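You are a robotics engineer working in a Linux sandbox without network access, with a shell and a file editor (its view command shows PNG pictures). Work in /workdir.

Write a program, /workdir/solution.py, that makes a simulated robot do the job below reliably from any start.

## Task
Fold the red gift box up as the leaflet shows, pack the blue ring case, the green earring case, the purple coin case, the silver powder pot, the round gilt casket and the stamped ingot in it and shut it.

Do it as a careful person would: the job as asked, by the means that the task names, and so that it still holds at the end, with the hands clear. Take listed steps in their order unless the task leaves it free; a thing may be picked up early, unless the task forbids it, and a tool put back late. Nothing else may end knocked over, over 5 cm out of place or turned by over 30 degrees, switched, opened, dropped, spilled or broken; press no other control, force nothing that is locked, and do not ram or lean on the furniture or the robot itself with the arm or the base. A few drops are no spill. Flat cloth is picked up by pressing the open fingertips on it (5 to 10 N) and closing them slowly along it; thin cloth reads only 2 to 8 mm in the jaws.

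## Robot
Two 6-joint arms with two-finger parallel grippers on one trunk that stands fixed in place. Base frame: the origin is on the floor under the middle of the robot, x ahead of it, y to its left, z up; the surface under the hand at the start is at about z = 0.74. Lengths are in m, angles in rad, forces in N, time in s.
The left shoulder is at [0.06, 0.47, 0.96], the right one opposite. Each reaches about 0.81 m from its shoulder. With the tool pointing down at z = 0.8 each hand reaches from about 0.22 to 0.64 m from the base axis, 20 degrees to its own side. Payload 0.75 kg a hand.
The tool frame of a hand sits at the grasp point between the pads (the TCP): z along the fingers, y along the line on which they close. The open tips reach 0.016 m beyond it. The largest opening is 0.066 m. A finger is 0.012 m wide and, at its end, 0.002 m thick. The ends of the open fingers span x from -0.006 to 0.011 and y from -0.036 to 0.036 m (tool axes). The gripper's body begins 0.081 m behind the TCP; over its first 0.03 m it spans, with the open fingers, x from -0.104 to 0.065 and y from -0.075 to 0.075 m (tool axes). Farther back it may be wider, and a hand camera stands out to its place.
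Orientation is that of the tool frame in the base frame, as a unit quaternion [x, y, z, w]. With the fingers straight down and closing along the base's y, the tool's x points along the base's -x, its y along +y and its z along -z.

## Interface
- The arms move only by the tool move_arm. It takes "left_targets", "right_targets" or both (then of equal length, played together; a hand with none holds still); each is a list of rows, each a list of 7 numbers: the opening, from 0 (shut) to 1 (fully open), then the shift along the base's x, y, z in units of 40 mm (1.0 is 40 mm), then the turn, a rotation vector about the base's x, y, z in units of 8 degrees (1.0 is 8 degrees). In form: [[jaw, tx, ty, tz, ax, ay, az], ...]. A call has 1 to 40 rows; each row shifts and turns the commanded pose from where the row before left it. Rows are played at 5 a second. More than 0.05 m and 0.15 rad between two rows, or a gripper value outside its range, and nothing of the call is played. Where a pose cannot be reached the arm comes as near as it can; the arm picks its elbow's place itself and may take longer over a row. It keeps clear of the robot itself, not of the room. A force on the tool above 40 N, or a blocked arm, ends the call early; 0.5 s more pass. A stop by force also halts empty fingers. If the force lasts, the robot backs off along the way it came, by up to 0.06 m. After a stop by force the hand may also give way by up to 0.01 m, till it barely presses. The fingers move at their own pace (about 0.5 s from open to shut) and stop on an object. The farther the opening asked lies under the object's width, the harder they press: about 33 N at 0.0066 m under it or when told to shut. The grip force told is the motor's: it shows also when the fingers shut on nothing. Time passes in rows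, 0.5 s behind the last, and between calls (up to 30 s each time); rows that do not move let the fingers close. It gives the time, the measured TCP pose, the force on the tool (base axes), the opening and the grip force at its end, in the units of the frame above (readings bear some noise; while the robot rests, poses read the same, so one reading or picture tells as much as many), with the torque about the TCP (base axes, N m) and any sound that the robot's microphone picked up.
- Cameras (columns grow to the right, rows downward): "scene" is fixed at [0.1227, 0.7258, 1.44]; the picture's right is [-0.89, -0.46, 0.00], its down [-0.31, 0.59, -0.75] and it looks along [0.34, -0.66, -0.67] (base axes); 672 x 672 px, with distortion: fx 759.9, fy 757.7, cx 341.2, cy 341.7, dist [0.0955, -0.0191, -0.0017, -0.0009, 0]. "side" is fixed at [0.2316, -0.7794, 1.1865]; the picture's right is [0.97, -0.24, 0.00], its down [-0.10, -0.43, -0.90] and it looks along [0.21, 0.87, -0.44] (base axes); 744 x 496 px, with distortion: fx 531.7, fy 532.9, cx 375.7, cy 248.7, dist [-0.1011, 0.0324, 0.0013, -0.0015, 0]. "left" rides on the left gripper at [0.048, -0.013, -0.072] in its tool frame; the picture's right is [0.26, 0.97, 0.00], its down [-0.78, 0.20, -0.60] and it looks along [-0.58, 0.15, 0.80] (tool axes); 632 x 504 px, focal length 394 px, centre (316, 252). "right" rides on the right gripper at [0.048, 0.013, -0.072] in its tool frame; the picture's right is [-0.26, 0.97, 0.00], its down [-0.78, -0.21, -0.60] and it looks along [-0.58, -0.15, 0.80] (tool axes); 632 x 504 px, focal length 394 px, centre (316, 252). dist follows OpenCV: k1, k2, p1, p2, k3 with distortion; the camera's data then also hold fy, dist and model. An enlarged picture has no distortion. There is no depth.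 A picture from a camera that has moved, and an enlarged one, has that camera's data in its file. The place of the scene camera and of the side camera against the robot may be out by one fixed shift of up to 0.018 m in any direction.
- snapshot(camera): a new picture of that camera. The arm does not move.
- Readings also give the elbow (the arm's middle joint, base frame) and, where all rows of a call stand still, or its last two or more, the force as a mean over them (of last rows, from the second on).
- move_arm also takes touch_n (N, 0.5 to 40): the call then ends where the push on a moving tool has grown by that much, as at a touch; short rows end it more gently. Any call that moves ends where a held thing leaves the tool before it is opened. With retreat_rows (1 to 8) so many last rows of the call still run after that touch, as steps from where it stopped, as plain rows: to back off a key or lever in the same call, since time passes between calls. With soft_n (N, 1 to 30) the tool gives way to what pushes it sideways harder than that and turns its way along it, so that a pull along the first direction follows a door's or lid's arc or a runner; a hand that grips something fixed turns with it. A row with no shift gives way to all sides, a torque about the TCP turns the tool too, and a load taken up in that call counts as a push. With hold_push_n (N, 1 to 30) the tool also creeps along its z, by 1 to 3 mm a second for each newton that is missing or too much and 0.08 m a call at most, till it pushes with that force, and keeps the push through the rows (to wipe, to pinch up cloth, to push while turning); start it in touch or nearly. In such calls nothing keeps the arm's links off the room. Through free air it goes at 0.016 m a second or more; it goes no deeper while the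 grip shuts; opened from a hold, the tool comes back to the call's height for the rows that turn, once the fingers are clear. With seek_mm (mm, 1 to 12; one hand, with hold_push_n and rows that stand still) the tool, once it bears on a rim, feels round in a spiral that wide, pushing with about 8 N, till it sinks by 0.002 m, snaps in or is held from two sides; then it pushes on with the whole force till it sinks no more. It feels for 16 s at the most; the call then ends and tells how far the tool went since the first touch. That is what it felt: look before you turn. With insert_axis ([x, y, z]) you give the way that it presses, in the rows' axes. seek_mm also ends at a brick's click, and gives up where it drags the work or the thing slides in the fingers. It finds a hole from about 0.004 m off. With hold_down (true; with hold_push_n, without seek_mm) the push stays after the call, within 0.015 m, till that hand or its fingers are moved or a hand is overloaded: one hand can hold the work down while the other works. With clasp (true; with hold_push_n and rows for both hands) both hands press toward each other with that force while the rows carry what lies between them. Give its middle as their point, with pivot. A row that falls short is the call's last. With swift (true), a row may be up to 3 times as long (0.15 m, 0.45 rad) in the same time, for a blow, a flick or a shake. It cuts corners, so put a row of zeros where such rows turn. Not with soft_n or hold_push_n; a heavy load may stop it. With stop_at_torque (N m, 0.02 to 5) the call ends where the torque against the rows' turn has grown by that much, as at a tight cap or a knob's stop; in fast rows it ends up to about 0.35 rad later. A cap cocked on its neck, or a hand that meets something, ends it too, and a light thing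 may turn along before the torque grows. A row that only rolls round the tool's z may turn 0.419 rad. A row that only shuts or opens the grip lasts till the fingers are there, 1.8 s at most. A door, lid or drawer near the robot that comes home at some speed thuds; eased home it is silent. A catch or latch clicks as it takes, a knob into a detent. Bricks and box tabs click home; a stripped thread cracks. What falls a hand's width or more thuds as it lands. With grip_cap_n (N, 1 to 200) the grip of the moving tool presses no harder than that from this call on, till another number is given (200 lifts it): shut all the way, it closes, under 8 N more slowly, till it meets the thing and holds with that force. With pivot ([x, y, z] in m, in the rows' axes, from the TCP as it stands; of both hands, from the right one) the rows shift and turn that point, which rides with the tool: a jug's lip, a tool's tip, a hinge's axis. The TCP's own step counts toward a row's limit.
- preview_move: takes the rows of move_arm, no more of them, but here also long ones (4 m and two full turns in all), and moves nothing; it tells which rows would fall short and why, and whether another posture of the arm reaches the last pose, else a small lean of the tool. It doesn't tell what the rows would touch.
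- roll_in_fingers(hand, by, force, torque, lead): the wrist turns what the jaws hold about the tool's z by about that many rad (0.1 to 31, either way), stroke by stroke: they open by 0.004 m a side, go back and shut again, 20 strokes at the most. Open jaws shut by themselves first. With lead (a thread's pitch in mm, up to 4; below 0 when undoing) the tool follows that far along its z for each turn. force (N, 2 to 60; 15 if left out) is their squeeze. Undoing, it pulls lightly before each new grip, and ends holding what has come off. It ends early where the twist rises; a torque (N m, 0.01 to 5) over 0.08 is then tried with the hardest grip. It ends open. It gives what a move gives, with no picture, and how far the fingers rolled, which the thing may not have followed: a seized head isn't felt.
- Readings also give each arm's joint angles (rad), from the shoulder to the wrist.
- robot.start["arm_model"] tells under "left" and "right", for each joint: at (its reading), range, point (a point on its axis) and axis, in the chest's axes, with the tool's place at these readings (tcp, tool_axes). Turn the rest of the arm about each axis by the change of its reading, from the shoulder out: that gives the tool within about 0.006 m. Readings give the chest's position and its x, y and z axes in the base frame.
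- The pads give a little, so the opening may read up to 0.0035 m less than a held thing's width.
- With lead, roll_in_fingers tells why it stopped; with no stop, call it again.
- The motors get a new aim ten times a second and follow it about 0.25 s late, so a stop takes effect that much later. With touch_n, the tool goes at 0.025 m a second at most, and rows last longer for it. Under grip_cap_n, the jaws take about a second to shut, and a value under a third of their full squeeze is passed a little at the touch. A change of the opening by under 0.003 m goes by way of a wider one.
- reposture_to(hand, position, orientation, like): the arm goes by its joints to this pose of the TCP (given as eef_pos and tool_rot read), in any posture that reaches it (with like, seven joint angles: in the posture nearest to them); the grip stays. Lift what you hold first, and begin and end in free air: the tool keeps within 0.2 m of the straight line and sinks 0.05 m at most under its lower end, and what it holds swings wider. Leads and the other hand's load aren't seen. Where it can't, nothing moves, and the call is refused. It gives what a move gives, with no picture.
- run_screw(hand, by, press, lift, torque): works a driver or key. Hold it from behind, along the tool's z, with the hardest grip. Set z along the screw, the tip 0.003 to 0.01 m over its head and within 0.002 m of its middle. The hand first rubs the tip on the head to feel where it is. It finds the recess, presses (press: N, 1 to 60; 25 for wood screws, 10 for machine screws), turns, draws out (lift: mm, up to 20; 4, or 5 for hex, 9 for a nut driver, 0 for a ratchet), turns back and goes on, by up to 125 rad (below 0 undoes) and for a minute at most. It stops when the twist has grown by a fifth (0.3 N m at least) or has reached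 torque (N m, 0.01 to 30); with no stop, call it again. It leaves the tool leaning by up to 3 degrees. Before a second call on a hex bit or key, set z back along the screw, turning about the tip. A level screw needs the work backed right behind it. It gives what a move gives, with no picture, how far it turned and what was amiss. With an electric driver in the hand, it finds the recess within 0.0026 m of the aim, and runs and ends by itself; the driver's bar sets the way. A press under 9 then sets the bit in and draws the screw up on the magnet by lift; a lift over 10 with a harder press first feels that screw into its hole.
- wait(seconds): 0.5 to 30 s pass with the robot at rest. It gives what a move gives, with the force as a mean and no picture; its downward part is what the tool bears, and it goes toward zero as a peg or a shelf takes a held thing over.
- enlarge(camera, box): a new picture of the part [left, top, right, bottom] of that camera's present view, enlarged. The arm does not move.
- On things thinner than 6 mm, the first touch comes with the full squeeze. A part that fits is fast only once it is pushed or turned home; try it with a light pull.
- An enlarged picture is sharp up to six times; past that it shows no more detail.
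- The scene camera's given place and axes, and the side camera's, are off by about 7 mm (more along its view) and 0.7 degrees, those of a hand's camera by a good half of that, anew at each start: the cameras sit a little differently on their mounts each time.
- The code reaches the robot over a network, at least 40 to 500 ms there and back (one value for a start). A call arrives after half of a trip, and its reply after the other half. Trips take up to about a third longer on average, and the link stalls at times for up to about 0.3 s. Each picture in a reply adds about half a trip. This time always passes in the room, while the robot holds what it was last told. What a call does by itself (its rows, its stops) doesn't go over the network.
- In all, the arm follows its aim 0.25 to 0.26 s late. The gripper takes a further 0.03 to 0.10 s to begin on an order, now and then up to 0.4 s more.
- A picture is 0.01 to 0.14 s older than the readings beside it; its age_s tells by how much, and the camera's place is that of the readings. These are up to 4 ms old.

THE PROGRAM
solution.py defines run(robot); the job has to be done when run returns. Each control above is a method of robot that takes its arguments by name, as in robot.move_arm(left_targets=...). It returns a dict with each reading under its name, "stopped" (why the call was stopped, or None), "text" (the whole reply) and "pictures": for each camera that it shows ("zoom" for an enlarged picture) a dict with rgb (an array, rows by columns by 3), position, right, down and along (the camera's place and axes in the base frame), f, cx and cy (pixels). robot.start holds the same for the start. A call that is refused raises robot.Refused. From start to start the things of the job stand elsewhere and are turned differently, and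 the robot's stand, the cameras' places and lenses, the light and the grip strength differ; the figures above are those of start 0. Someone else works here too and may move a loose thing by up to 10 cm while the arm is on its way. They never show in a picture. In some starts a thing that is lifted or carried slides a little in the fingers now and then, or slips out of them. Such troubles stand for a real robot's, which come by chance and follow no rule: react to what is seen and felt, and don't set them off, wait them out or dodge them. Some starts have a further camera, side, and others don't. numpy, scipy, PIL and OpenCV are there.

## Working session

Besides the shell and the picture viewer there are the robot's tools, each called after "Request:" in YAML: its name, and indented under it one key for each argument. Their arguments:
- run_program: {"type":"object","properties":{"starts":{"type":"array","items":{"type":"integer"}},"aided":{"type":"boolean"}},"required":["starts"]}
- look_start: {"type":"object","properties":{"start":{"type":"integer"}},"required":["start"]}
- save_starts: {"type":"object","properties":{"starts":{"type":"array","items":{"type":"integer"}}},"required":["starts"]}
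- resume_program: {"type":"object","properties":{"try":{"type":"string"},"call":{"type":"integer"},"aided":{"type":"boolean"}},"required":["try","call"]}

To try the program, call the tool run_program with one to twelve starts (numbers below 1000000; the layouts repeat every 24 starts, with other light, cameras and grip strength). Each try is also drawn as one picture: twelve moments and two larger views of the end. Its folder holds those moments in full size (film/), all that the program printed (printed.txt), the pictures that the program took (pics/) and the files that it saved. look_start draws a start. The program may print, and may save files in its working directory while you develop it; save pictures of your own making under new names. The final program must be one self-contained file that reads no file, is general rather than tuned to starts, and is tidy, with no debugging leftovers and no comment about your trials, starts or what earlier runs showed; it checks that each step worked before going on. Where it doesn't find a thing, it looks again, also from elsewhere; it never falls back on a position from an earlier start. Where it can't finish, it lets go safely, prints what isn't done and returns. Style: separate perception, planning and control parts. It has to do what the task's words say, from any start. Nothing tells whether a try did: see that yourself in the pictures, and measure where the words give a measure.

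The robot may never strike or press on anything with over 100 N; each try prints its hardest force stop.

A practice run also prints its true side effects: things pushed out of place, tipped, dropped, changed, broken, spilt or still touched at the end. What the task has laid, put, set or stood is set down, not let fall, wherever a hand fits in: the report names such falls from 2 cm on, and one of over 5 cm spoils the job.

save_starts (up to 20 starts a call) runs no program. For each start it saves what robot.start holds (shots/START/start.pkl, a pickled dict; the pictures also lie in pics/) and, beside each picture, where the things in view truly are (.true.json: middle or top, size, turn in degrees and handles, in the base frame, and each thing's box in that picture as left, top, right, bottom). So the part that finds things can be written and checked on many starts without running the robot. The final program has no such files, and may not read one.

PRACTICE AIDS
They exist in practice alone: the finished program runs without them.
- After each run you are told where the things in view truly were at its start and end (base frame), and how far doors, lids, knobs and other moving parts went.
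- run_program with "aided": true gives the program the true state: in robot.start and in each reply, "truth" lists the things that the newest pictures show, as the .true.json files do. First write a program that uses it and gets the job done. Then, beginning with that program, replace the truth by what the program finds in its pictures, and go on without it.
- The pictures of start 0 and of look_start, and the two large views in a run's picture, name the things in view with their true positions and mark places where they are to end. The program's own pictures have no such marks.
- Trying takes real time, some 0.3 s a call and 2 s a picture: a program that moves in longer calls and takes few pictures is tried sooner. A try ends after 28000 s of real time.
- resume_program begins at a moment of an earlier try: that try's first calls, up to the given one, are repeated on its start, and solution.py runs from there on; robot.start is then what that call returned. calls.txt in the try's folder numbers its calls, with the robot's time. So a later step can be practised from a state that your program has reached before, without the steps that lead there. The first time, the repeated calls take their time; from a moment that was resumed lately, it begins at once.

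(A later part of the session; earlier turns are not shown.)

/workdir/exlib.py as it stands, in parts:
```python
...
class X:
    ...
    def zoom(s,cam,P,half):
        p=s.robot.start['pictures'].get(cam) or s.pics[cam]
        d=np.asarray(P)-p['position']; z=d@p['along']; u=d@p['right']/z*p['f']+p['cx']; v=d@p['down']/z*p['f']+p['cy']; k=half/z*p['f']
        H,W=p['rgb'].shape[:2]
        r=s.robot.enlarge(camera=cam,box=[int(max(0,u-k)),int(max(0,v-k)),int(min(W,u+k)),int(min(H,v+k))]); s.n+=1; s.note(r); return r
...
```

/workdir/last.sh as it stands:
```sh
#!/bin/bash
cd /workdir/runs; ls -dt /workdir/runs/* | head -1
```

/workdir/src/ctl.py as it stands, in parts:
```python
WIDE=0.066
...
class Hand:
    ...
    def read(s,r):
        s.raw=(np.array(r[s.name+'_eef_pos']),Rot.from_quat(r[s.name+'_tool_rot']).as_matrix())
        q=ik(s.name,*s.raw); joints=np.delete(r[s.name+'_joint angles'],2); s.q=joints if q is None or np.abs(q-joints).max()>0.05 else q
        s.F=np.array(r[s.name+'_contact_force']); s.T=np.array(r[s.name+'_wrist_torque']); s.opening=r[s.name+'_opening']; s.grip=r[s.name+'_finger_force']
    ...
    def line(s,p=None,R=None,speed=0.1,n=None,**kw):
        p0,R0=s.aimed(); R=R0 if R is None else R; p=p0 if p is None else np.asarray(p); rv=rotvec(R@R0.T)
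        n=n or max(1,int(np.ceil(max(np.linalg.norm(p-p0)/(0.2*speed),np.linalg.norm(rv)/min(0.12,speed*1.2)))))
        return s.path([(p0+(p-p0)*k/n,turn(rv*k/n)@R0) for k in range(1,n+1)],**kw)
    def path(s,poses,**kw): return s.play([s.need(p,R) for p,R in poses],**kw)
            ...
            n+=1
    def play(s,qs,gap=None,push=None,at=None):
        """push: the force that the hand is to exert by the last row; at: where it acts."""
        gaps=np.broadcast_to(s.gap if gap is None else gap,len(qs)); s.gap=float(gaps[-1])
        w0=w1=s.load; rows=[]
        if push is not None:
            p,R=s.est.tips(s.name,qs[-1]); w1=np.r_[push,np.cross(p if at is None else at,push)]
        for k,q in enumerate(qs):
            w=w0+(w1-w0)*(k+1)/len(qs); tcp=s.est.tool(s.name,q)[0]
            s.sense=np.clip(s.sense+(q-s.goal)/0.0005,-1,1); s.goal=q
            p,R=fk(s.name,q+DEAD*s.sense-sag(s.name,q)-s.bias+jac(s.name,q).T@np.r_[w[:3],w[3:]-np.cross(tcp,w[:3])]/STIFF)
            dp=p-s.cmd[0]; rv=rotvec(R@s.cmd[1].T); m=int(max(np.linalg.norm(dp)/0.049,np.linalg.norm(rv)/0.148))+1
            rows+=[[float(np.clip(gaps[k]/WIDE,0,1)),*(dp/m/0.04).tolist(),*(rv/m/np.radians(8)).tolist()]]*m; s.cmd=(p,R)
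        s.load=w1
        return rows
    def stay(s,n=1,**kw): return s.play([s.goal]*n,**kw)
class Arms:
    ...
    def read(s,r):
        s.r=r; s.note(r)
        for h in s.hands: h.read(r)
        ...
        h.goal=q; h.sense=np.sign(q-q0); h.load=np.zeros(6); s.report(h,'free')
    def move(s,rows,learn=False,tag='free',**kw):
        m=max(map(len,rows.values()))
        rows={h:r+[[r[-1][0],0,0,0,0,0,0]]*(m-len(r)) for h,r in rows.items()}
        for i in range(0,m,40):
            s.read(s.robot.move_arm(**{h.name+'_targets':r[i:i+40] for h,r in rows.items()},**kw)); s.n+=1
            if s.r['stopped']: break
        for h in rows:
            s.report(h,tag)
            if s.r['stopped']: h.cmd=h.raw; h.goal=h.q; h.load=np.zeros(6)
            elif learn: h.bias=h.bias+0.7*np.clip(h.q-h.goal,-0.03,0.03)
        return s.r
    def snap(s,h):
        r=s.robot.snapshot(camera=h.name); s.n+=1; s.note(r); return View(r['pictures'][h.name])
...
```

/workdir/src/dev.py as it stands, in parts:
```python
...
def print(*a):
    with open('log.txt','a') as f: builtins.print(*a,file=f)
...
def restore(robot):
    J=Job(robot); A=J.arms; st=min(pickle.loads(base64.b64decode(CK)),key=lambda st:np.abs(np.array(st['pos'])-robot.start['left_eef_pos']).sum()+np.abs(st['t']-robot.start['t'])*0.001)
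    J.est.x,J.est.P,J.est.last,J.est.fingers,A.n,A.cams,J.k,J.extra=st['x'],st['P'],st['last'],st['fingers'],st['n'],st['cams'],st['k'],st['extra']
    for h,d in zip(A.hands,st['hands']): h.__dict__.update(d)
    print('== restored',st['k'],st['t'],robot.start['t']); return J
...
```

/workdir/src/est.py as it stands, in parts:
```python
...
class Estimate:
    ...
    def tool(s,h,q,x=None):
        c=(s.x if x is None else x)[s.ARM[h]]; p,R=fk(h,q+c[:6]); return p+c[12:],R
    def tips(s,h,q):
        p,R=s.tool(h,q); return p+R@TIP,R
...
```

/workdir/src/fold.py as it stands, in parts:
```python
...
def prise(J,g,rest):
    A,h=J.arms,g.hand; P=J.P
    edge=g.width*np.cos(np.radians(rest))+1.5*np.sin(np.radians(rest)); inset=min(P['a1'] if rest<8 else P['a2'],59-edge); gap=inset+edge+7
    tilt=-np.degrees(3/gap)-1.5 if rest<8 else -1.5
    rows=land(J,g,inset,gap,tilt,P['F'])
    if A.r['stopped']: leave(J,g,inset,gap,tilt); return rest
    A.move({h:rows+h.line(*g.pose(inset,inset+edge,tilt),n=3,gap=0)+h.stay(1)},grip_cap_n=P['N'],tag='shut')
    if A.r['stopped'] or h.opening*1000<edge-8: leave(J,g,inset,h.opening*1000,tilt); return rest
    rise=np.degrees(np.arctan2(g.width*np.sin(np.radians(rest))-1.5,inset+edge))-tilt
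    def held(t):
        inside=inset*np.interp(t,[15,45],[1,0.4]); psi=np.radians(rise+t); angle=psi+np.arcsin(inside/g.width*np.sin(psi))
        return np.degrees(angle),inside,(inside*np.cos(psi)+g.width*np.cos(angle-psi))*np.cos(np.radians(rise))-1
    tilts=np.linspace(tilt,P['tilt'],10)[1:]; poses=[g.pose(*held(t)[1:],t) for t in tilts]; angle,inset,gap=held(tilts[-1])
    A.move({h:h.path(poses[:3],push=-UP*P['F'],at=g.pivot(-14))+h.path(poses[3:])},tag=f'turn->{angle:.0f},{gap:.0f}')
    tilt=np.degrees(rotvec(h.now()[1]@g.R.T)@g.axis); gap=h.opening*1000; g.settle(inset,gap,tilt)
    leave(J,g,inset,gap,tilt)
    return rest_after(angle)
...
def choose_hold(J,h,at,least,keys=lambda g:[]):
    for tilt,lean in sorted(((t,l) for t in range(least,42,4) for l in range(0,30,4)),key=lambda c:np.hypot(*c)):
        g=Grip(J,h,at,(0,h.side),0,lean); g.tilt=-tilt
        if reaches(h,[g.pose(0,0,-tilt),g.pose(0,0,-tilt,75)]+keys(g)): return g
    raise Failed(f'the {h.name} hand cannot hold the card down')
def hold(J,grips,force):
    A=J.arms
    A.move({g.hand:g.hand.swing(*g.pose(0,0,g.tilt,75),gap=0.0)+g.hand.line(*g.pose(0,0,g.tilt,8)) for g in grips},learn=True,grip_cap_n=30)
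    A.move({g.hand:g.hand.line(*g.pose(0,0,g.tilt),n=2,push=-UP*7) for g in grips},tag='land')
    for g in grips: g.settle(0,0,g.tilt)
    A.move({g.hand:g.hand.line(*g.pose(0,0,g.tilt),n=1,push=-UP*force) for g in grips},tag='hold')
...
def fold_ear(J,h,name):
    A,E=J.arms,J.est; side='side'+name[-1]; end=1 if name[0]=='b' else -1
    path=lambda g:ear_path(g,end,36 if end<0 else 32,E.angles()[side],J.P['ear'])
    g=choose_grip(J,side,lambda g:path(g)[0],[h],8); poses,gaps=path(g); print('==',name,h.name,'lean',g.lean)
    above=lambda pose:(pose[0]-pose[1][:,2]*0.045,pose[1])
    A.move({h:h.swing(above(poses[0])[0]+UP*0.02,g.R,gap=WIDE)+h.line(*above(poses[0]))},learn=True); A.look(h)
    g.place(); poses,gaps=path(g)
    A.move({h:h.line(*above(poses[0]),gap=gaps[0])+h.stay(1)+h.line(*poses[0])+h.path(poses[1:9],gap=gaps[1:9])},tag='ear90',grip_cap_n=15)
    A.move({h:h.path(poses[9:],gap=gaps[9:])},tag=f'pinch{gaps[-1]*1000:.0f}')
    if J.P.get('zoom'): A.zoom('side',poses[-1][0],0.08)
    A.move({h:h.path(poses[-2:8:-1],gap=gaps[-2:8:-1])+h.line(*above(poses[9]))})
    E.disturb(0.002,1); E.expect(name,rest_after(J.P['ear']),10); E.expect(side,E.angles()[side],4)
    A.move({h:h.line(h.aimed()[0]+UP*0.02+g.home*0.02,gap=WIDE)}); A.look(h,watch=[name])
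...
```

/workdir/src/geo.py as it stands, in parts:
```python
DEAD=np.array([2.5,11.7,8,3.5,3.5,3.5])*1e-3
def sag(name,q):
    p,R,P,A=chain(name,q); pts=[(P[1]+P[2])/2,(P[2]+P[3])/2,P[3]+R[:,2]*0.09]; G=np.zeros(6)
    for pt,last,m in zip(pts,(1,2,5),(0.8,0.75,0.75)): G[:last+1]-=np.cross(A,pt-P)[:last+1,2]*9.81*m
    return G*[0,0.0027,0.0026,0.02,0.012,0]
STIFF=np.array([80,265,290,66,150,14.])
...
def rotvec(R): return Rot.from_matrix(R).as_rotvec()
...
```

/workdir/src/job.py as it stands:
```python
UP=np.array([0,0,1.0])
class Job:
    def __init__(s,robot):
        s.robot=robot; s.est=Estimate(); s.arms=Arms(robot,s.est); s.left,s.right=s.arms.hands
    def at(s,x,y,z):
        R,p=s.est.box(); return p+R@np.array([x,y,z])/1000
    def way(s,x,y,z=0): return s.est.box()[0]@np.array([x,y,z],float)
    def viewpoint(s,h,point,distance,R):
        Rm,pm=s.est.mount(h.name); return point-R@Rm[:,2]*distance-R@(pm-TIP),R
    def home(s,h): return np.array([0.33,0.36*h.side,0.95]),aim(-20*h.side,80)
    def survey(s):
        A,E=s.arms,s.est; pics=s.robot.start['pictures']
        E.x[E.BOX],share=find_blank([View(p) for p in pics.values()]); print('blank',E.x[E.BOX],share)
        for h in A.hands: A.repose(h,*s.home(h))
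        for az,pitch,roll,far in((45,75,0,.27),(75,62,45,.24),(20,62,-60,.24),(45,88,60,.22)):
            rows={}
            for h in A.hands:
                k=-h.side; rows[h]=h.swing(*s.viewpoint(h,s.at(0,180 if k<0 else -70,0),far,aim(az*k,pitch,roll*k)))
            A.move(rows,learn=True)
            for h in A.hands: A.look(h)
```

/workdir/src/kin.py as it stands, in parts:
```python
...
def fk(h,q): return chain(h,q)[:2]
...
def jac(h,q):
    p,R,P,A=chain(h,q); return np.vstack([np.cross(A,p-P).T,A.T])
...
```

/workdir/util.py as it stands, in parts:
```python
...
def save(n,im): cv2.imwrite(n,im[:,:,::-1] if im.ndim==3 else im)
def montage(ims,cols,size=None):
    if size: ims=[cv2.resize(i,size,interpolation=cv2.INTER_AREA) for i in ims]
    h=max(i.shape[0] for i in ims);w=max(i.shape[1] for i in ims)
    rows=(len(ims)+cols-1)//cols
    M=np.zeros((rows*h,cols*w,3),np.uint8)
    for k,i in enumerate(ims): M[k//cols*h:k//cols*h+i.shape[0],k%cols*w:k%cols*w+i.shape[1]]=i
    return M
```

```bash
cd /workdir; cat src/dev.py e10.py mk.sh lg.sh lib.py util.py mz.py tq.py; ls start0 start0/pics; ls runs | tail -20
```

```text
import builtins,json,time,pickle,base64
np.set_printoptions(precision=4,suppress=True,linewidth=200)
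def print(*a):
    with open('log.txt','a') as f: builtins.print(*a,file=f)
ALIAS={'left side':'side-','right side':'side+','left front ear':'fear-','right front ear':'fear+','left back ear':'bear-','right back ear':'bear+','front wall':'front','wall top':'top','inner wall':'inner','back wall':'back','lid':'lid','left lid wing':'wing-','right lid wing':'wing+','lid flap':'flap'}
def _note(s,r):
    for t in r.get('truth',[]): s.T[t['name'].replace('red gift box ','')]=t
    if 'truth' in r: s.last=r['truth']
def _true(s):
    L=getattr(s,'last',[]); b=[t for t in L if t['name']=='red gift box']
    return ' '.join(f"{ALIAS[t['name'][13:]]}={t['now']:.0f}" for t in L if 'now' in t and abs(t['now'])>0.7 and t['name'][13:] in ALIAS)+''.join(f" B{t['centre']},{t['yaw']:.0f},t{t['tilt']}" for t in b)
def _report(s,h,tag):
    p,R=h.aimed(); pn,Rn=h.now(); qc=ik(h.name,*h.cmd); RB,pB=s.est.box()
    with open('data.jsonl','a') as f: f.write(json.dumps(dict(h=h.name,tag=tag,goal=h.goal.tolist(),qc=None if qc is None else qc.tolist(),q=h.q.tolist(),sense=h.sense.tolist(),F=h.F.tolist(),T=h.T.tolist(),t=s.r['t'],load=h.load.tolist()))+'\n')
    f=lambda v,k=1:'['+' '.join(f'{a:.{k}f}' for a in v)+']'
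    if tag!='free': print(f"#{s.n} {tag} {h.name[0]} e{f(RB.T@(pn-p)*1000)} r{f(RB.T@np.degrees(rotvec(Rn@R.T)))} F{f(RB.T@h.F,0)} o{h.opening*1000:.1f} g{h.grip:.0f} |",_true(s))
    for l in s.r['text'].split('\n'):
        if not l.startswith(('t:','left_','right_','chest','left joints','right joints','stops so far')): print('   TEXT',l[:200])
def _seen(s,h,view,ok):
    E=s.est; b=E.x[E.BOX]
    print(f'#{s.n} look {h.name[0]}',ok,E.info,f'B[{b[0]:.4f} {b[1]:.4f} {np.degrees(b[2]):.1f}]',' '.join(f'{k}={a:.0f}' for k,a in E.angles().items() if abs(a)>0.7),'|',_true(s))
    cam,ang=E.shown; im=view.rgb.copy()
    for p in outline(view,cam,panel_poses(ang))[1]: cv2.circle(im,tuple(np.round(p*16).astype(int).tolist()),14,(0,255,255),-1,cv2.LINE_AA,4)
    cv2.imwrite(f'ov_{s.n:03d}_{h.name}.jpg',im[:,:,::-1])
def _zoom(s,cam,P,half):
    if cam not in s.robot.start['pictures']: return
    p=s.robot.start['pictures'][cam]
    d=np.asarray(P)-p['position']; z=d@p['along']; u=d@p['right']/z*p['f']+p['cx']; v=d@p['down']/z*p['f']+p['cy']; k=half/z*p['f']
    H,W=p['rgb'].shape[:2]
    r=s.robot.enlarge(camera=cam,box=[int(max(0,u-k)),int(max(0,v-k)),int(min(W,u+k)),int(min(H,v+k))]); s.n+=1; s.note(r); return r
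Arms.note=_note;Arms.report=_report;Arms.zoom=_zoom;Arms.seen=_seen
KEYS={0: [0.3268, 0.1336, 0.9996], 1: [0.3229, 0.1442, 1.0485], 2: [0.3979, 0.2885, 1.0736], 3: [0.344, 0.074, 0.9979], 4: [0.3329, 0.1167, 1.016], 5: [0.3923, 0.1407, 0.9776], 6: [0.4352, 0.2692, 0.9967], 7: [0.3402, 0.0934, 1.0222], 8: [0.4315, 0.3505, 1.0445], 9: [0.3302, 0.1257, 1.0545], 10: [0.3354, 0.1098, 0.9993], 11: [0.3738, 0.1856, 0.9681], 12: [0.3305, 0.1244, 1.0437], 13: [0.2841, 0.0487, 1.0396], 14: [0.2737, 0.0919, 1.0631], 15: [0.2673, 0.1114, 1.0687], 16: [0.267, 0.1112, 1.0713], 17: [0.3266, 0.1328, 1.0021], 18: [0.3771, 0.178, 0.9736], 19: [0.3414, 0.0886, 1.0153], 20: [0.3289, 0.128, 0.994], 21: [0.3246, 0.1394, 0.9998], 22: [0.3741, 0.1848, 1.0186], 23: [0.365, 0.2027, 0.9985], 24: [0.3676, 0.1979, 1.0268], 25: [0.3695, 0.1943, 1.0158], 26: [0.3646, 0.2039, 1.0377], 27: [0.3439, 0.0742, 1.0095], 28: [0.3335, 0.1148, 1.0322], 29: [0.3812, 0.1691, 0.9858], 30: [0.3767, 0.1791, 0.9975], 31: [0.3365, 0.1067, 0.9913], 32: [0.3948, 0.3421, 1.0567], 33: [0.3158, 0.1584, 1.0281], 34: [0.2774, 0.0823, 1.0675], 35: [0.3576, 0.2158, 0.9926], 36: [0.3492, 0.6863, 0.9757], 37: [0.3474, 0.0575, 0.9977], 38: [0.3305, 0.1231, 0.9993], 39: [0.338, 0.1014, 1.0116]}
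def which(robot): return min(KEYS,key=lambda s:np.abs(np.array(KEYS[s])-robot.start['left_eef_pos']).sum())
def checkpoint(J,name):
    A=J.arms; st=dict(x=J.est.x,P=J.est.P,last=J.est.last,fingers=J.est.fingers,n=A.n,t=A.r['t'],pos=A.r['left_eef_pos'],k=getattr(J,'k',-1),extra=getattr(J,'extra',None),
        cams={k:{a:np.asarray(b) for a,b in p.items() if a!='rgb' and not isinstance(b,str) and b is not None}|{'shape':p['rgb'].shape} for k,p in J.robot.start['pictures'].items()} if not hasattr(A,'cams') else A.cams,
        hands=[dict(goal=h.goal,cmd=h.cmd,sense=h.sense,bias=h.bias,gap=h.gap,load=h.load) for h in A.hands])
    pickle.dump(st,open(f'ck_{name}.pkl','wb')); print('## checkpoint',name,'call',A.n,'t',A.r['t'])
def restore(robot):
    J=Job(robot); A=J.arms; st=min(pickle.loads(base64.b64decode(CK)),key=lambda st:np.abs(np.array(st['pos'])-robot.start['left_eef_pos']).sum()+np.abs(st['t']-robot.start['t'])*0.001)
    J.est.x,J.est.P,J.est.last,J.est.fingers,A.n,A.cams,J.k,J.extra=st['x'],st['P'],st['last'],st['fingers'],st['n'],st['cams'],st['k'],st['extra']
    for h,d in zip(A.hands,st['hands']): h.__dict__.update(d)
    print('== restored',st['k'],st['t'],robot.start['t']); return J
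def _zoom(s,cam,P,half):
    pics=getattr(s,'cams',None) or {k:dict(p,shape=p['rgb'].shape) for k,p in s.robot.start['pictures'].items()}
    p=pics.get(cam)
    if p is None: cam='scene'; p=pics[cam]
    d=np.asarray(P)-p['position']; z=d@p['along']; u=d@p['right']/z*p['f']+p['cx']; v=d@p['down']/z*p['f']+p['cy']; k=half/z*p['f']; H,W=p['shape'][:2]
    r=s.robot.enlarge(camera=cam,box=[int(max(0,u-k)),int(max(0,v-k)),int(min(W,u+k)),int(min(H,v+k))]); s.n+=1; s.note(r); return r
Arms.zoom=_zoom
def run(robot):
    J=Job(robot); J.k=which(robot); J.survey(); A,E=J.arms,J.est; L,R=A.hands
    J.P=dict(a1=9,a2=14,F=21,N=12,tilt=50,Fw=16,end=18,sw=36,Fd=9,mu=0.3,ear=152,zoom=1)
    b=E.x[E.BOX]; mid=J.at(0,55,0); drag(J,(0.415,mid[1]-0.055,0)); park(J,L,R)
    for n in('side-','side+'): crease(J,n,76,146); park(J,L,R)
    checkpoint(J,'sides')
    hold(J,[choose_hold(J,L,(0,95),16)],14)
    for n in('fear-','fear+'): fold_ear(J,R,n)
    park(J,R); let_go(J,L); hold(J,[choose_hold(J,R,(0,-100),16)],14)
    for n in('bear-','bear+'): fold_ear(J,L,n)
    park(J,L); let_go(J,R); checkpoint(J,'ears')
    crease(J,'inner',22,0); park(J,L,R); checkpoint(J,'inner')
    hold(J,[choose_hold(J,L,(0,35),36)],18); roll_front(J)
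#!/bin/bash
# mk.sh eN.py [checkpoint files]
cd /workdir; e=$1; shift; cat src/kin.py src/geo.py src/card.py src/est.py src/ctl.py src/job.py src/fold.py $(ls src/more*.py 2>/dev/null) src/dev.py $e > solution.py
if [ $# -gt 0 ]; then python3 -c "
import sys,pickle,base64
print('CK=',repr(base64.b64encode(pickle.dumps([pickle.load(open(f,'rb')) for f in sys.argv[1:]])).decode()))" "$@" >> solution.py; fi
python3 -c "import ast;ast.parse(open('solution.py').read())"
#!/bin/bash
# lg.sh RUN START [from-pattern]
f=$(ls -d /workdir/runs/$1_start$2*|head -1)/log.txt
awk -v p="${3:-==}" 'index($0,p){on=1} on' $f | sed -e 's/(the readings are from after the stop)//; s/ ; the commanded.*//; s/; the commanded.*//; s/ [a-z+-]*=-\?1\b//g; s/ B\[0\.[0-9]*, [^t]*t0$//; s/ True / /' | cut -c1-190
import os
for f in ('kin','geo','card','est','ctl','job','fold'): exec(open(f'/workdir/src/{f}.py').read())
from util import *
np.set_printoptions(precision=3,suppress=True,linewidth=200)
def overlay(v,cam,angles,k=1,info=None):
    im=cv2.resize(v.rgb,None,fx=k,fy=k,interpolation=cv2.INTER_CUBIC).copy()
    idx,uv,n=outline(v,cam,panel_poses(angles))
    for p in uv: cv2.circle(im,tuple(np.round(((p+0.5)*k-0.5)*16).astype(int).tolist()),16,(0,255,255),-1,cv2.LINE_AA,4)
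    return im
import numpy as np, cv2, json, pickle, glob
def load(s): return pickle.load(open(f'/workdir/shots/{s}/start.pkl','rb'))
def truth(s):
    d={}
    for f in glob.glob(f'/workdir/shots/{s}/pics/*.true.json'):
        for t in json.load(open(f))['things']: d[t['name']]=t
    return d
def loadpic(path):
    p=json.load(open(path[:-4]+'.json'))
    for k in ('position','right','down','along','dist'):
        if k in p: p[k]=np.array(p[k])
    p['rgb']=cv2.imread(path)[:,:,::-1].copy()
    return p
def proj(p,P):
    P=np.asarray(P,float)-p['position']
    x=P@p['right'];y=P@p['down'];z=P@p['along']
    x=x/z;y=y/z
    if p.get('dist') is not None:
        k1,k2,p1,p2,k3=p['dist']; r2=x*x+y*y; g=1+k1*r2+k2*r2*r2+k3*r2**3
        x,y=x*g+2*p1*x*y+p2*(r2+2*x*x), y*g+p1*(r2+2*y*y)+2*p2*x*y
    return np.stack([x*p['f']+p['cx'],y*p.get('fy',p['f'])+p['cy']],-1)
def topdown(p,c,yaw,xr,yr,res,z=0.743):
    xs=np.arange(xr[0],xr[1],res); ys=np.arange(yr[0],yr[1],res)
    X,Y=np.meshgrid(xs,ys)
    cs,sn=np.cos(yaw),np.sin(yaw)
    P=np.stack([c[0]+cs*X-sn*Y,c[1]+sn*X+cs*Y,np.full_like(X,z)],-1)
    uv=proj(p,P).astype(np.float32)-0.5
    return cv2.remap(p['rgb'],uv[...,0],uv[...,1],cv2.INTER_LINEAR)
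def save(n,im): cv2.imwrite(n,im[:,:,::-1] if im.ndim==3 else im)
def montage(ims,cols,size=None):
    if size: ims=[cv2.resize(i,size,interpolation=cv2.INTER_AREA) for i in ims]
    h=max(i.shape[0] for i in ims);w=max(i.shape[1] for i in ims)
    rows=(len(ims)+cols-1)//cols
    M=np.zeros((rows*h,cols*w,3),np.uint8)
    for k,i in enumerate(ims): M[k//cols*h:k//cols*h+i.shape[0],k%cols*w:k%cols*w+i.shape[1]]=i
    return M
import sys,glob,os,subprocess
from util import *
d=subprocess.check_output('/workdir/last.sh').decode().strip()
args=sys.argv[1:]
cols=3;size=440;g=0.8;kinds=['zoom'];sel=None
for a in args:
    k,v=a.split('=')
    if k=='d': d=glob.glob(f'/workdir/runs/{v}*')[0]
    if k=='c': cols=int(v)
    if k=='s': size=int(v)
    if k=='g': g=float(v)
    if k=='k': kinds=v.split(',')
    if k=='i': sel=eval(v)
fs=sorted(f for f in glob.glob(d+'/pics/*.png') if f.split('_')[-1][:-4] in kinds and not os.path.basename(f).startswith('000'))
if kinds==['film']: fs=sorted(glob.glob(d+'/film/*.png'))
print(len(fs),'pics')
if sel is not None: fs=[fs[i] for i in sel if i<len(fs)]
ims=[]
for f in fs:
    i=cv2.imread(f)[:,:,::-1]; k=size/max(i.shape[:2]); i=cv2.resize(i,None,fx=k,fy=k,interpolation=cv2.INTER_AREA)
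    i=(255*(i/255.)**g).astype(np.uint8); cv2.putText(i,os.path.basename(f)[:-4],(4,16),0,0.5,(0,0,255),1); ims.append(i)
save('/workdir/tmp/m.png',montage(ims,cols))
from lib import *
import sys,glob
FR=np.array([0,1.36,1.14,0,0,0])
for d in sys.argv[1:]:
    for f in sorted(glob.glob(f'runs/{d}*/data.jsonl')):
        print(f); D=[json.loads(l) for l in open(f)]
        for i,r in enumerate(D):
            if r['tag']=='shut':
                out=[]
                for r in D[i-1:i+1]:
                    q=np.array(r['q']); J=jac(r['h'],q); p,R=fk(r['h'],q)
                    W=np.r_[r['F'],r['T']]+np.linalg.solve(J@J.T+1e-4*np.eye(6),J)@(FR*np.array(r['sense']))
                    y=R[:,1]; ax=np.cross(y,[0,0,1.]); 
                    out.append(f"{r['tag']} F{W[:3].round(0)} Tax {np.array(r['T'])@ax:.2f} y.x {y[0]:.1f} lever {1000*(np.array(r['T'])@ax)/max(W[2],1)*np.sign(y[0]):.0f}")
                print(D[i]['t'],' | '.join(out),D[i+1]['tag'])
start0:
pics

start0/pics:
000_left.json
000_left.png
000_right.json
000_right.png
000_scene.json
000_scene.png
000_side.json
000_side.png
010_start10
010_start15
010_start17
011_start1
011_start11
011_start15
012_start10
012_start17
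012_start20
012_start3
013_start10
013_start17
013_start20
013_start3
014_start10
014_start17
014_start9
015_start10
015_start15
015_start9
```

View /workdir/start0/pics/000_scene.png

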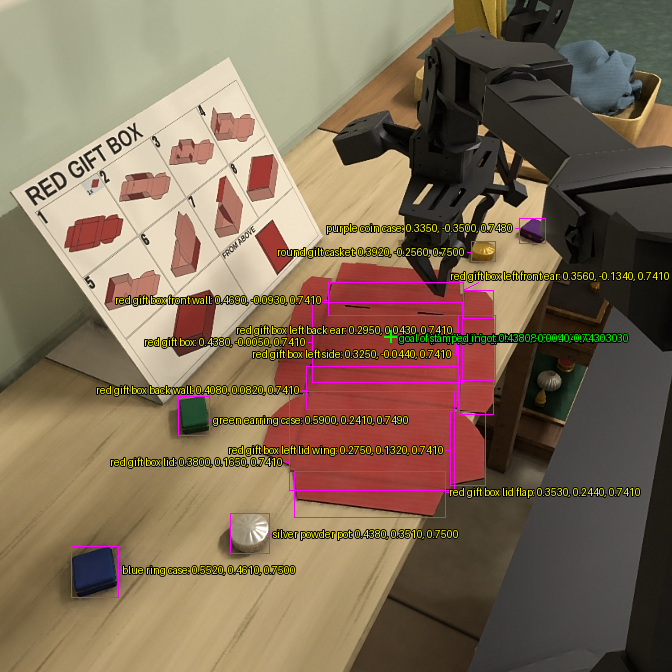

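```bash
cd /workdir; grep -h TEXT runs/01[2-5]*/log.txt | sed -e 's/[0-9.-]\+/N/g' | sort | uniq -c | sort -rn | cut -c1-260 | head -20; grep -h "left the tool" runs/015*/log.txt | head -3; ./lg.sh 015 10 | tail -60
```

```text
     11    TEXT stopped in row N (right hand): the force on the tool passed its limit at N N (the readings are from after the stop); the commanded pose is now the measured one
     11    TEXT stopped in row N (left hand): the force on the tool passed its limit at N N (the readings are from after the stop); the commanded pose is now the measured one
      6    TEXT stopped in row N (right hand): the held thing left the tool; the commanded pose is now the measured one
   TEXT stopped in row 16 (right hand): the held thing left the tool; the commanded pose is now the measured one
   TEXT stopped in row 16 (right hand): the held thing left the tool; the commanded pose is now the measured one
   TEXT stopped in row 1 (right hand): the held thing left the tool; the commanded pose is now the measured one
#36 look r (137, 174, 0.3) B[0.4147 -0.1009 -3.4] side-=39 | side-=39
   guess 37
#38 land r e[-2.1 -2.4 -0.4] r[-0.2 0.3 -0.0] F[-1 -1 19] o65.3 g0 | side-=39
#39 wrap a23->135,16 r e[-7.7 -0.1 -1.3] r[-0.8 0.8 0.9] F[-12 -10 24] o11.7 g0 | side-=124
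#41 look r (165, 176, 2.0) B[0.4217 -0.0987 -3.2] side-=65 | side-=64
   guess 73
#43 land r e[-1.2 -1.1 -0.4] r[-0.1 0.2 -0.6] F[-4 -4 22] o65.4 g0 | side-=64
#44 wrap a40->146,23 r e[-7.6 1.0 0.4] r[-0.7 0.3 0.7] F[-3 -2 15] o23.7 g0 | side-=130
#46 look r (155, 163, 1.7) B[0.4278 -0.0963 -3.0] side-=72 | side-=71
   guess 80
#48 land r e[-1.1 -1.6 -0.2] r[-0.2 0.2 -0.3] F[-1 -2 19] o65.2 g0 | side-=71
#49 wrap a45->146,26 r e[-5.4 1.3 0.4] r[-0.3 0.2 0.7] F[4 4 15] o26.5 g0 | side-=137 fear-=-7 bear-=-7
#51 look r (153, 157, 0.5) B[0.4302 -0.0955 -2.7] side-=77 | side-=76
   guess 80
== side+ right lean 14
#55 look r (129, 141, 1.0) B[0.4306 -0.0955 -2.7] side-=77 | 
#57 land r e[2.0 -3.1 1.9] r[-0.2 0.0 -0.4] F[-17 -12 18] o60.5 g0 | 
#58 shut r e[5.1 -1.5 -1.2] r[0.1 -1.3 0.8] F[4 -0 12] o45.6 g10 | 
#59 turn->56,47 r e[-6.5 -3.3 -16.0] r[-0.7 1.4 -0.3] F[-3 -3 19] o15.6 g0 | side+=7 side-=76
#61 look r (117, 126, 2.9) B[0.4340 -0.0960 -3.2] side+=9 side-=77 | side+=7
   guess 26
#63 land r e[-1.5 0.0 -0.8] r[-0.2 0.6 -0.0] F[-8 -6 17] o65.7 g0 | side+=7
#64 shut r e[0.7 -0.3 0.4] r[-0.1 -0.1 -0.1] F[10 4 17] o60.7 g10 | side+=8
#65 turn->62,48 r e[5.1 -0.8 -1.6] r[0.5 -0.4 -0.7] F[4 3 22] o43.0 g9 | side+=60 side-=76
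#67 look r (94, 106, 0.1) B[0.4343 -0.0964 -3.0] side+=29 side-=77 | side+=29
   guess 29
#69 land r e[-1.2 0.2 -1.1] r[-0.1 0.3 0.3] F[-4 -3 15] o63.5 g1 | side+=29
#70 shut r e[-0.7 0.4 0.2] r[-0.1 0.1 0.3] F[-6 -5 17] o54.0 g10 | side+=30
#71 turn->79,43 r e[-3.2 0.5 -4.5] r[0.6 0.9 -0.8] F[-1 -2 25] o32.1 g0 | side+=98 side-=76
#73 look r (71, 76, 2.0) B[0.4329 -0.0966 -3.2] side+=56 side-=77 | side+=56
   guess 39
#75 land r e[-3.2 1.0 -0.9] r[-0.0 0.5 0.1] F[-5 -5 16] o66.4 g0 | side+=56 side-=76
#76 wrap a33->135,23 r e[5.2 -2.0 -0.1] r[0.1 0.1 -0.5] F[-0 -0 1] o21.1 g1 | side+=133 side-=76
   TEXT stopped in row 16 (right hand): the held thing left the tool
#78 look r (75, 79, 8.7) B[0.4171 -0.0932 -4.9] side+=72 side-=77 | side+=71 side-=76
   guess 61
#80 land r e[-1.9 -1.3 -0.6] r[-0.3 0.3 0.1] F[-10 -9 15] o65.7 g0 | side+=71 side-=76
#81 wrap a45->146,26 r e[5.1 -1.9 0.5] r[-0.3 -0.6 -0.2] F[-1 -0 8] o27.2 g2 | side+=138 fear+=-8 bear+=-8 side-=76
#83 look r (105, 107, 1.0) B[0.4125 -0.0927 -5.6] side+=77 side-=77 | side+=77 side-=76
   guess 80
## checkpoint sides call 85 t 190.9
#87 land l e[-0.9 -1.3 0.1] r[-0.2 -0.3 -0.4] F[-10 9 14] o0.0 g26 | side+=77 side-=76
#88 hold l e[0.1 -0.0 -0.1] r[-0.0 -0.2 -0.2] F[-5 5 19] o0.0 g25 | side+=77 side-=76
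== fear- right lean 8
#90 look r (98, 110, 0.8) B[0.4128 -0.0929 -5.7] side+=77 side-=77 | side-=76
#91 ear90 r e[2.4 -0.4 1.5] r[0.1 -0.5 -0.2] F[-4 -6 2] o49.0 g0 | side-=73
#92 pinch23 r e[1.8 -1.2 -1.1] r[0.1 -0.3 0.1] F[-4 -7 3] o25.7 g0 | side-=88
#96 look r (161, 202, 0.1) B[0.4131 -0.0932 -5.6] side+=77 side-=77 fear-=83 | side-=76
== fear+ right lean 8
#98 look r (99, 130, 0.9) B[0.4133 -0.0934 -5.6] side+=76 side-=77 fear-=83 | side+=77
#99 ear90 r e[0.4 1.4 1.9] r[-0.0 -0.3 -0.0] F[-10 -7 2] o49.4 g0 | side+=71
#100 pinch23 r e[2.7 0.4 1.6] r[-0.0 -0.4 -0.0] F[-7 -7 2] o25.4 g1 | side+=85
#104 look r (79, 120, 0.1) B[0.4136 -0.0932 -5.6] side+=76 fear+=84 side-=77 fear-=83 | side+=77
#108 land r e[-2.1 -2.3 -0.7] r[-1.1 0.0 -0.1] F[-3 -4 17] o0.1 g26 |
#109 hold r e[-0.2 -0.1 0.2] r[-0.9 -0.3 -0.3] F[8 7 7] o0.1 g26 |
== bear- left lean 8
#111 look l False (36, 80, 0.1) B[0.4136 -0.0932 -5.6] side+=76 fear+=84 side-=77 fear-=83 | side-=76
#112 ear90 l e[2.1 0.7 1.2] r[-0.0 -0.4 0.2] F[-7 11 3] o45.1 g0 | side-=75
#113 pinch21 l e[0.2 -0.1 0.9] r[-0.0 -0.3 -0.0] F[-6 9 3] o21.0 g0 | side-=90
#117 look l (92, 167, 1.1) B[0.4136 -0.0949 -5.7] side+=76 fear+=84 side-=76 fear-=75 bear-=83 | side-=76
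```

```bash
cd /workdir; cp -r src src_015; python3 - <<'EOF'
import re
s=open('src/ctl.py').read()
a=s.index("    def play(s,qs"); b=s.index("    def stay(")
s=s[:a]+'''    def play(s,qs,gap=None,push=None,at=None):
        """push: the force that the hand is to exert by the last row; at: where it acts."""
        gaps=np.broadcast_to(s.gap if gap is None else gap,len(qs)); s.gap=float(gaps[-1])
        w0=w1=s.load; steps=[]
        if push is not None:
            p,R=s.est.tips(s.name,qs[-1]); w1=np.r_[push,np.cross(p if at is None else at,push)]
        for k,q in enumerate(qs):
            w=w0+(w1-w0)*(k+1)/len(qs); tcp=s.est.tool(s.name,q)[0]
            s.sense=np.clip(s.sense+(q-s.goal)/0.0005,-1,1); s.goal=q
            steps.append((float(gaps[k]),*fk(s.name,q+DEAD*s.sense-sag(s.name,q)-s.bias+jac(s.name,q).T@np.r_[w[:3],w[3:]-np.cross(tcp,w[:3])]/STIFF)))
        s.load=w1
        return steps
'''+s[b:]
a=s.index("    def move(s,rows"); b=s.index("    def snap(")
s=s[:a]+'''    def rows(s,steps):
        """Rows for move_arm, and for each row the step that it leads to."""
        rows={h:[] for h in steps}; owner=[]; at={h:h.cmd for h in steps}
        for k in range(max(map(len,steps.values()))):
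            to={h:v[min(k,len(v)-1)] for h,v in steps.items()}; by={h:(to[h][1]-at[h][0],rotvec(to[h][2]@at[h][1].T)) for h in steps}
            m=int(max(max(np.linalg.norm(dp)/0.049,np.linalg.norm(rv)/0.148) for dp,rv in by.values()))+1; owner+=[k]*m
            for h,(dp,rv) in by.items(): rows[h]+=[[float(np.clip(to[h][0]/WIDE,0,1)),*(dp/m/0.04).tolist(),*(rv/m/np.radians(8)).tolist()]]*m; at[h]=to[h][1:]
        return rows,owner
    def move(s,steps,learn=False,tag='free',**kw):
        while steps:
            rows,owner=s.rows(steps); n=len(owner) if len(owner)<=40 else owner.index(owner[40])
            s.read(s.robot.move_arm(**{h.name+'_targets':r[:n] for h,r in rows.items()},**kw)); s.n+=1
            for h in steps: s.report(h,tag)
            s.blocked=bool(s.r['stopped']) and 'held thing' not in s.r['stopped']
            if s.r['stopped']:
                for h in steps: h.cmd=h.raw
                if s.blocked:
                    for h in steps: h.goal=h.q; h.load=np.zeros(6)
                    return False
                k=owner[int(re.search(r'row (\\d+)',s.r['text']).group(1))-1]; steps={h:v[min(k,len(v)-1):] for h,v in steps.items()}; continue
            for h,v in steps.items(): h.cmd=v[min(owner[n-1],len(v)-1)][1:]
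            if n==len(owner): break
            steps={h:v[min(owner[n],len(v)-1):] for h,v in steps.items()}
        if learn:
            for h in steps: h.bias=h.bias+0.7*np.clip(h.q-h.goal,-0.03,0.03)
        return True
'''+s[b:]
s='import re\n'+s
open('src/ctl.py','w').write(s)
s=open('src/fold.py').read()
s=s.replace("A.r['stopped']","A.blocked")
s=s.replace("""    A.move({h:h.line(*above(poses[0]),gap=gaps[0])+h.stay(1)+h.line(*poses[0])+h.path(poses[1:9],gap=gaps[1:9])},tag='ear90',grip_cap_n=15)""",
"""    A.move({h:h.line(*above(poses[0]),gap=gaps[0])+h.stay(3)},grip_cap_n=200,tag='shut')
    A.move({h:h.line(*poses[0])},tag='down')
    if J.P.get('zoom'): A.zoom('side',poses[-1][0],0.08)
    A.move({h:h.path(poses[1:9],gap=gaps[1:9])},tag='ear90')
    if J.P.get('zoom'): A.zoom('side',poses[-1][0],0.08)""")
open('src/fold.py','w').write(s)
EOF
cat > e11.py <<'EOF'
def run(robot):
    J=restore(robot); A,E=J.arms,J.est; L,R=A.hands
    J.P=dict(a1=9,a2=14,F=21,N=12,tilt=50,Fw=16,end=18,sw=36,Fd=9,mu=0.3,ear=152,zoom=1)
    try:
        hold(J,[choose_hold(J,L,(0,95),16)],14)
        for n in('fear-','fear+'): fold_ear(J,R,n)
    except Exception as e:
        import traceback; print(traceback.format_exc())
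EOF
./mk.sh e11.py runs/015_start10/ck_sides.pkl
```

```text
(no output)
```

Request:
resume_program:
  try: "015_start10"
  call: 85
  aided: true

```text
start 10: the program ran to its end; ended at 231 s after 27 calls; force stops 0; side effects: gift box back is still touched; picture: runs/016_start10/film.png
truly, at the start (base frame, m): red gift box middle [0.429, -0.106, 0.741], turned -8.0 degrees; blue ring case middle [0.502, 0.432, 0.75], turned 41.0 degrees; red gift box inside top [0.43, -0.104, 0.743], turned -8.0 degrees; green earring case middle [0.588, 0.188, 0.749], turned 24.0 degrees; purple coin case middle [0.424, -0.429, 0.748], turned 115.0 degrees; silver powder pot middle [0.426, 0.251, 0.75], turned -160.0 degrees; round gilt casket middle [0.608, -0.276, 0.75], turned -162.0 degrees; stamped ingot middle [0.428, -0.325, 0.748], turned -6.0 degrees; red gift box left lid wing middle [0.348, 0.091, 0.741], turned to 0.0 degrees (shut 90.0, open 0.0); red gift box inner wall middle [0.408, -0.251, 0.741], turned to -0.0 degrees (shut 90.0, open 0.0); red gift box wall top middle [0.412, -0.225, 0.741], turned to -0.0 degrees (shut 90.0, open 0.0); red gift box front wall middle [0.416, -0.198, 0.741], turned to -0.0 degrees (shut 90.0, open 0.0); red gift box left back ear middle [0.324, 0.003, 0.741], turned to 0.0 degrees (shut 90.0, open 0.0); red gift box lid middle [0.456, 0.072, 0.741], turned to -0.0 degrees (shut 90.0, open 0.0); red gift box right front ear middle [0.534, -0.218, 0.741], turned to -0.0 degrees (shut 90.0, open 0.0); red gift box lid flap middle [0.468, 0.154, 0.741], turned to 0.0 degrees (shut 90.0, open 0.0)
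truly, at the end (base frame, m): red gift box middle [0.429, -0.104, 0.741], turned 0.0 degrees; blue ring case middle [0.502, 0.432, 0.75], turned 41.0 degrees; red gift box inside top [0.429, -0.102, 0.743], turned 0.0 degrees; green earring case middle [0.588, 0.188, 0.749], turned 24.0 degrees; purple coin case middle [0.424, -0.429, 0.748], turned 115.0 degrees; silver powder pot middle [0.426, 0.251, 0.75], turned -160.0 degrees; round gilt casket middle [0.608, -0.276, 0.75], turned -162.0 degrees; stamped ingot middle [0.428, -0.325, 0.748], turned -6.0 degrees; red gift box back wall middle [0.429, -0.011, 0.741], turned to -0.0 degrees (shut 90.0, open 0.0); red gift box lid middle [0.429, 0.077, 0.741], turned to 0.1 degrees (shut 90.0, open 0.0); red gift box left back ear middle [0.326, -0.011, 0.764], turned to -1.1 degrees (shut 90.0, open 0.0); red gift box front wall middle [0.429, -0.196, 0.742], turned to 0.0 degrees (shut 90.0, open 0.0); red gift box wall top middle [0.429, -0.223, 0.742], turned to 0.5 degrees (shut 90.0, open 0.0); red gift box right front ear middle [0.549, -0.199, 0.742], turned to 0.2 degrees (shut 90.0, open 0.0); red gift box right back ear middle [0.549, -0.012, 0.743], turned to 1.2 degrees (shut 90.0, open 0.0); red gift box inner wall middle [0.429, -0.25, 0.742], turned to 0.9 degrees (shut 90.0, open 0.0)
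truly, parts that move: red gift box left lid wing turns from 90 (shut) to 0 (open) degrees: 0 at the start, 0 to 0.6 on the way, 0.6 at the end; red gift box inner wall turns from 90 (shut) to 0 (open) degrees: -0 at the start, -0 to 0.9 on the way, 0.9 at the end; red gift box wall top turns from 90 (shut) to 0 (open) degrees: -0 at the start, -0.1 to 0.7 on the way, 0.5 at the end; red gift box front wall turns from 90 (shut) to 0 (open) degrees: -0 at the start, -1.4 to 0.4 on the way, 0 at the end; red gift box left back ear turns from 90 (shut) to 0 (open) degrees: 0 at the start, -4.8 to 0.2 on the way, -1.1 at the end; red gift box lid turns from 90 (shut) to 0 (open) degrees: -0 at the start, -0.1 to 0.1 on the way, 0.1 at the end; red gift box right front ear turns from 90 (shut) to 0 (open) degrees: -0 at the start, -0 to 0.2 on the way, 0.2 at the end; red gift box lid flap turns from 90 (shut) to 0 (open) degrees: 0 at the start, 0 to 0.2 on the way, 0.2 at the end
```

```bash
cd /workdir; cat runs/016_start10/log.txt | cut -c1-200; python3 mz.py d=016 k=zoom c=3 s=420; head -30 runs/016_start10/calls.txt | cut -c1-150; tail -5 runs/016_start10/calls.txt | cut -c1-150; sed -n 80,90p runs/015_start10/calls.txt | cut -c1-150
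```

```text
== restored 10 190.9 188.4
#87 land l e[-2.5 -1.8 -0.2] r[-0.0 0.2 -0.3] F[-12 11 14] o0.0 g26 | bear-=-1 side-=75 B[0.411, -0.108, 0.741],-7,t0
#88 hold l e[0.0 0.0 0.1] r[-0.1 -0.2 0.2] F[9 -8 10] o0.0 g25 | bear-=-1 side-=75 B[0.411, -0.108, 0.741],-7,t0
== fear- right lean 8
#90 look r False (24, 130, 1.1) B[0.4125 -0.0927 -5.6] side+=77 side-=77 | fear-=-1 bear-=-1 side-=75 B[0.411, -0.108, 0.741],-7,t0
#91 shut r e[-12.6 -5.6 -15.8] r[-1.3 2.6 1.5] F[3 3 -5] o0.0 g26 | fear-=-1 bear-=-1 side-=75 B[0.411, -0.108, 0.741],-7,t0
#92 down r e[-5.1 -0.7 -6.6] r[0.2 1.5 1.2] F[-2 -4 4] o0.0 g26 | fear-=-1 side-=75 bear-=-1 B[0.411, -0.108, 0.741],-7,t0
#94 ear90 r e[-9.9 -3.9 -7.6] r[-0.7 2.0 1.0] F[-7 -7 5] o48.1 g0 | fear-=3 side-=124 bear-=-1 front=-1 bear+=1 B[0.422, -0.103, 0.742],-4,t0
#96 pinch23 r e[-6.8 -0.9 -5.4] r[-0.1 1.5 1.1] F[-5 -8 3] o22.7 g0 | side-=110 bear-=-1 bear+=1 B[0.423, -0.103, 0.741],-3,t0
#100 look r False (30, 197, 0.6) B[0.4125 -0.0927 -5.6] side+=77 side-=77 fear-=83 | bear-=-1 side-=76 bear+=1 B[0.429, -0.104, 0.741],0,t0
== fear+ right lean 8
#102 look r False (39, 134, 0.1) B[0.4125 -0.0927 -5.6] side+=77 side-=77 fear-=83 | bear-=-1 inner=1 bear+=1 B[0.429, -0.104, 0.741],0,t0
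#103 shut r e[-2.4 -4.7 -4.3] r[-0.3 0.9 0.3] F[-10 -7 2] o0.0 g25 | bear-=-1 bear+=1 inner=1 B[0.429, -0.104, 0.741],0,t0
#104 down r e[-2.0 -0.2 1.1] r[0.0 0.6 0.3] F[-7 -5 2] o0.0 g25 | bear-=-1 side+=2 inner=1 B[0.429, -0.104, 0.741],0,t0
#106 ear90 r e[-2.5 1.7 1.5] r[-0.0 0.4 0.7] F[-8 -7 2] o48.8 g0 | inner=1 bear-=-1 side+=2 B[0.429, -0.104, 0.741],0,t0
#108 pinch23 r e[-1.8 2.3 0.9] r[0.4 0.4 0.3] F[-10 -9 2] o23.1 g0 | side+=2 bear-=-1 bear+=1 B[0.429, -0.104, 0.741],0,t0
#112 look r False (75, 172, 49.2) B[0.4125 -0.0927 -5.6] side+=77 fear+=83 side-=77 fear-=83 | bear-=-1 bear+=1 inner=1 B[0.429, -0.104, 0.741],0,t0
6 pics
1 2.7 s reposture_to
2 4.5 s reposture_to
3 6.9 s move_arm
4 7.0 s snapshot
5 9.4 s snapshot
6 14.1 s move_arm
7 14.2 s snapshot
8 15.8 s snapshot
9 20.0 s move_arm
10 20.1 s snapshot
11 21.6 s snapshot
12 27.1 s move_arm
13 27.2 s snapshot
14 28.4 s snapshot
15 31.6 s move_arm
16 32.9 s move_arm
17 33.8 s move_arm
18 36.0 s move_arm
19 37.9 s move_arm
20 38.0 s snapshot
21 39.1 s snapshot
22 43.5 s move_arm
23 46.8 s move_arm
24 47.0 s snapshot
25 50.1 s move_arm
26 51.2 s move_arm
27 52.9 s move_arm
28 55.8 s move_arm
29 58.6 s move_arm
30 58.8 s snapshot
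108 226.5 s move_arm
109 226.7 s enlarge
110 229.1 s move_arm
111 230.3 s move_arm
112 230.5 s snapshot
80 176.4 s move_arm
81 180.7 s move_arm
82 184.2 s move_arm
83 184.7 s snapshot
84 188.1 s move_arm
85 190.9 s move_arm
86 195.0 s move_arm
87 196.2 s move_arm
88 197.1 s move_arm
89 200.5 s move_arm
90 200.7 s snapshot
```

```bash
cd /workdir
ls runs/015_start10/pics | grep png | tr '\n' ' '; python3 - <<'EOF'
from util import *
fs=sorted(glob.glob('runs/015_start10/pics/*.png')); fs=[f for f in fs if 'zoom' not in f]
import os
sel=[fs[i] for i in (5,6,18,22,-3,-2)]
print(sel)
save('tmp/m.png',montage([cv2.imread(f)[:,:,::-1] for f in sel],3,(505,403)))
EOF
```

```text
000_left.png 000_right.png 000_scene.png 000_side.png 005_left.png 006_right.png 009_left.png 010_right.png 013_left.png 014_right.png 017_left.png 018_right.png 025_left.png 027_right.png 031_right.png 039_right.png 047_right.png 054_right.png 061_right.png 068_right.png 074_right.png 081_right.png 089_right.png 096_right.png 102_right.png 108_right.png 117_right.png 121_zoom.png 124_right.png 126_right.png 130_zoom.png 133_right.png 141_left.png 145_zoom.png 148_left.png ['runs/015_start10/pics/006_right.png', 'runs/015_start10/pics/009_left.png', 'runs/015_start10/pics/061_right.png', 'runs/015_start10/pics/089_right.png', 'runs/015_start10/pics/133_right.png', 'runs/015_start10/pics/141_left.png']
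```

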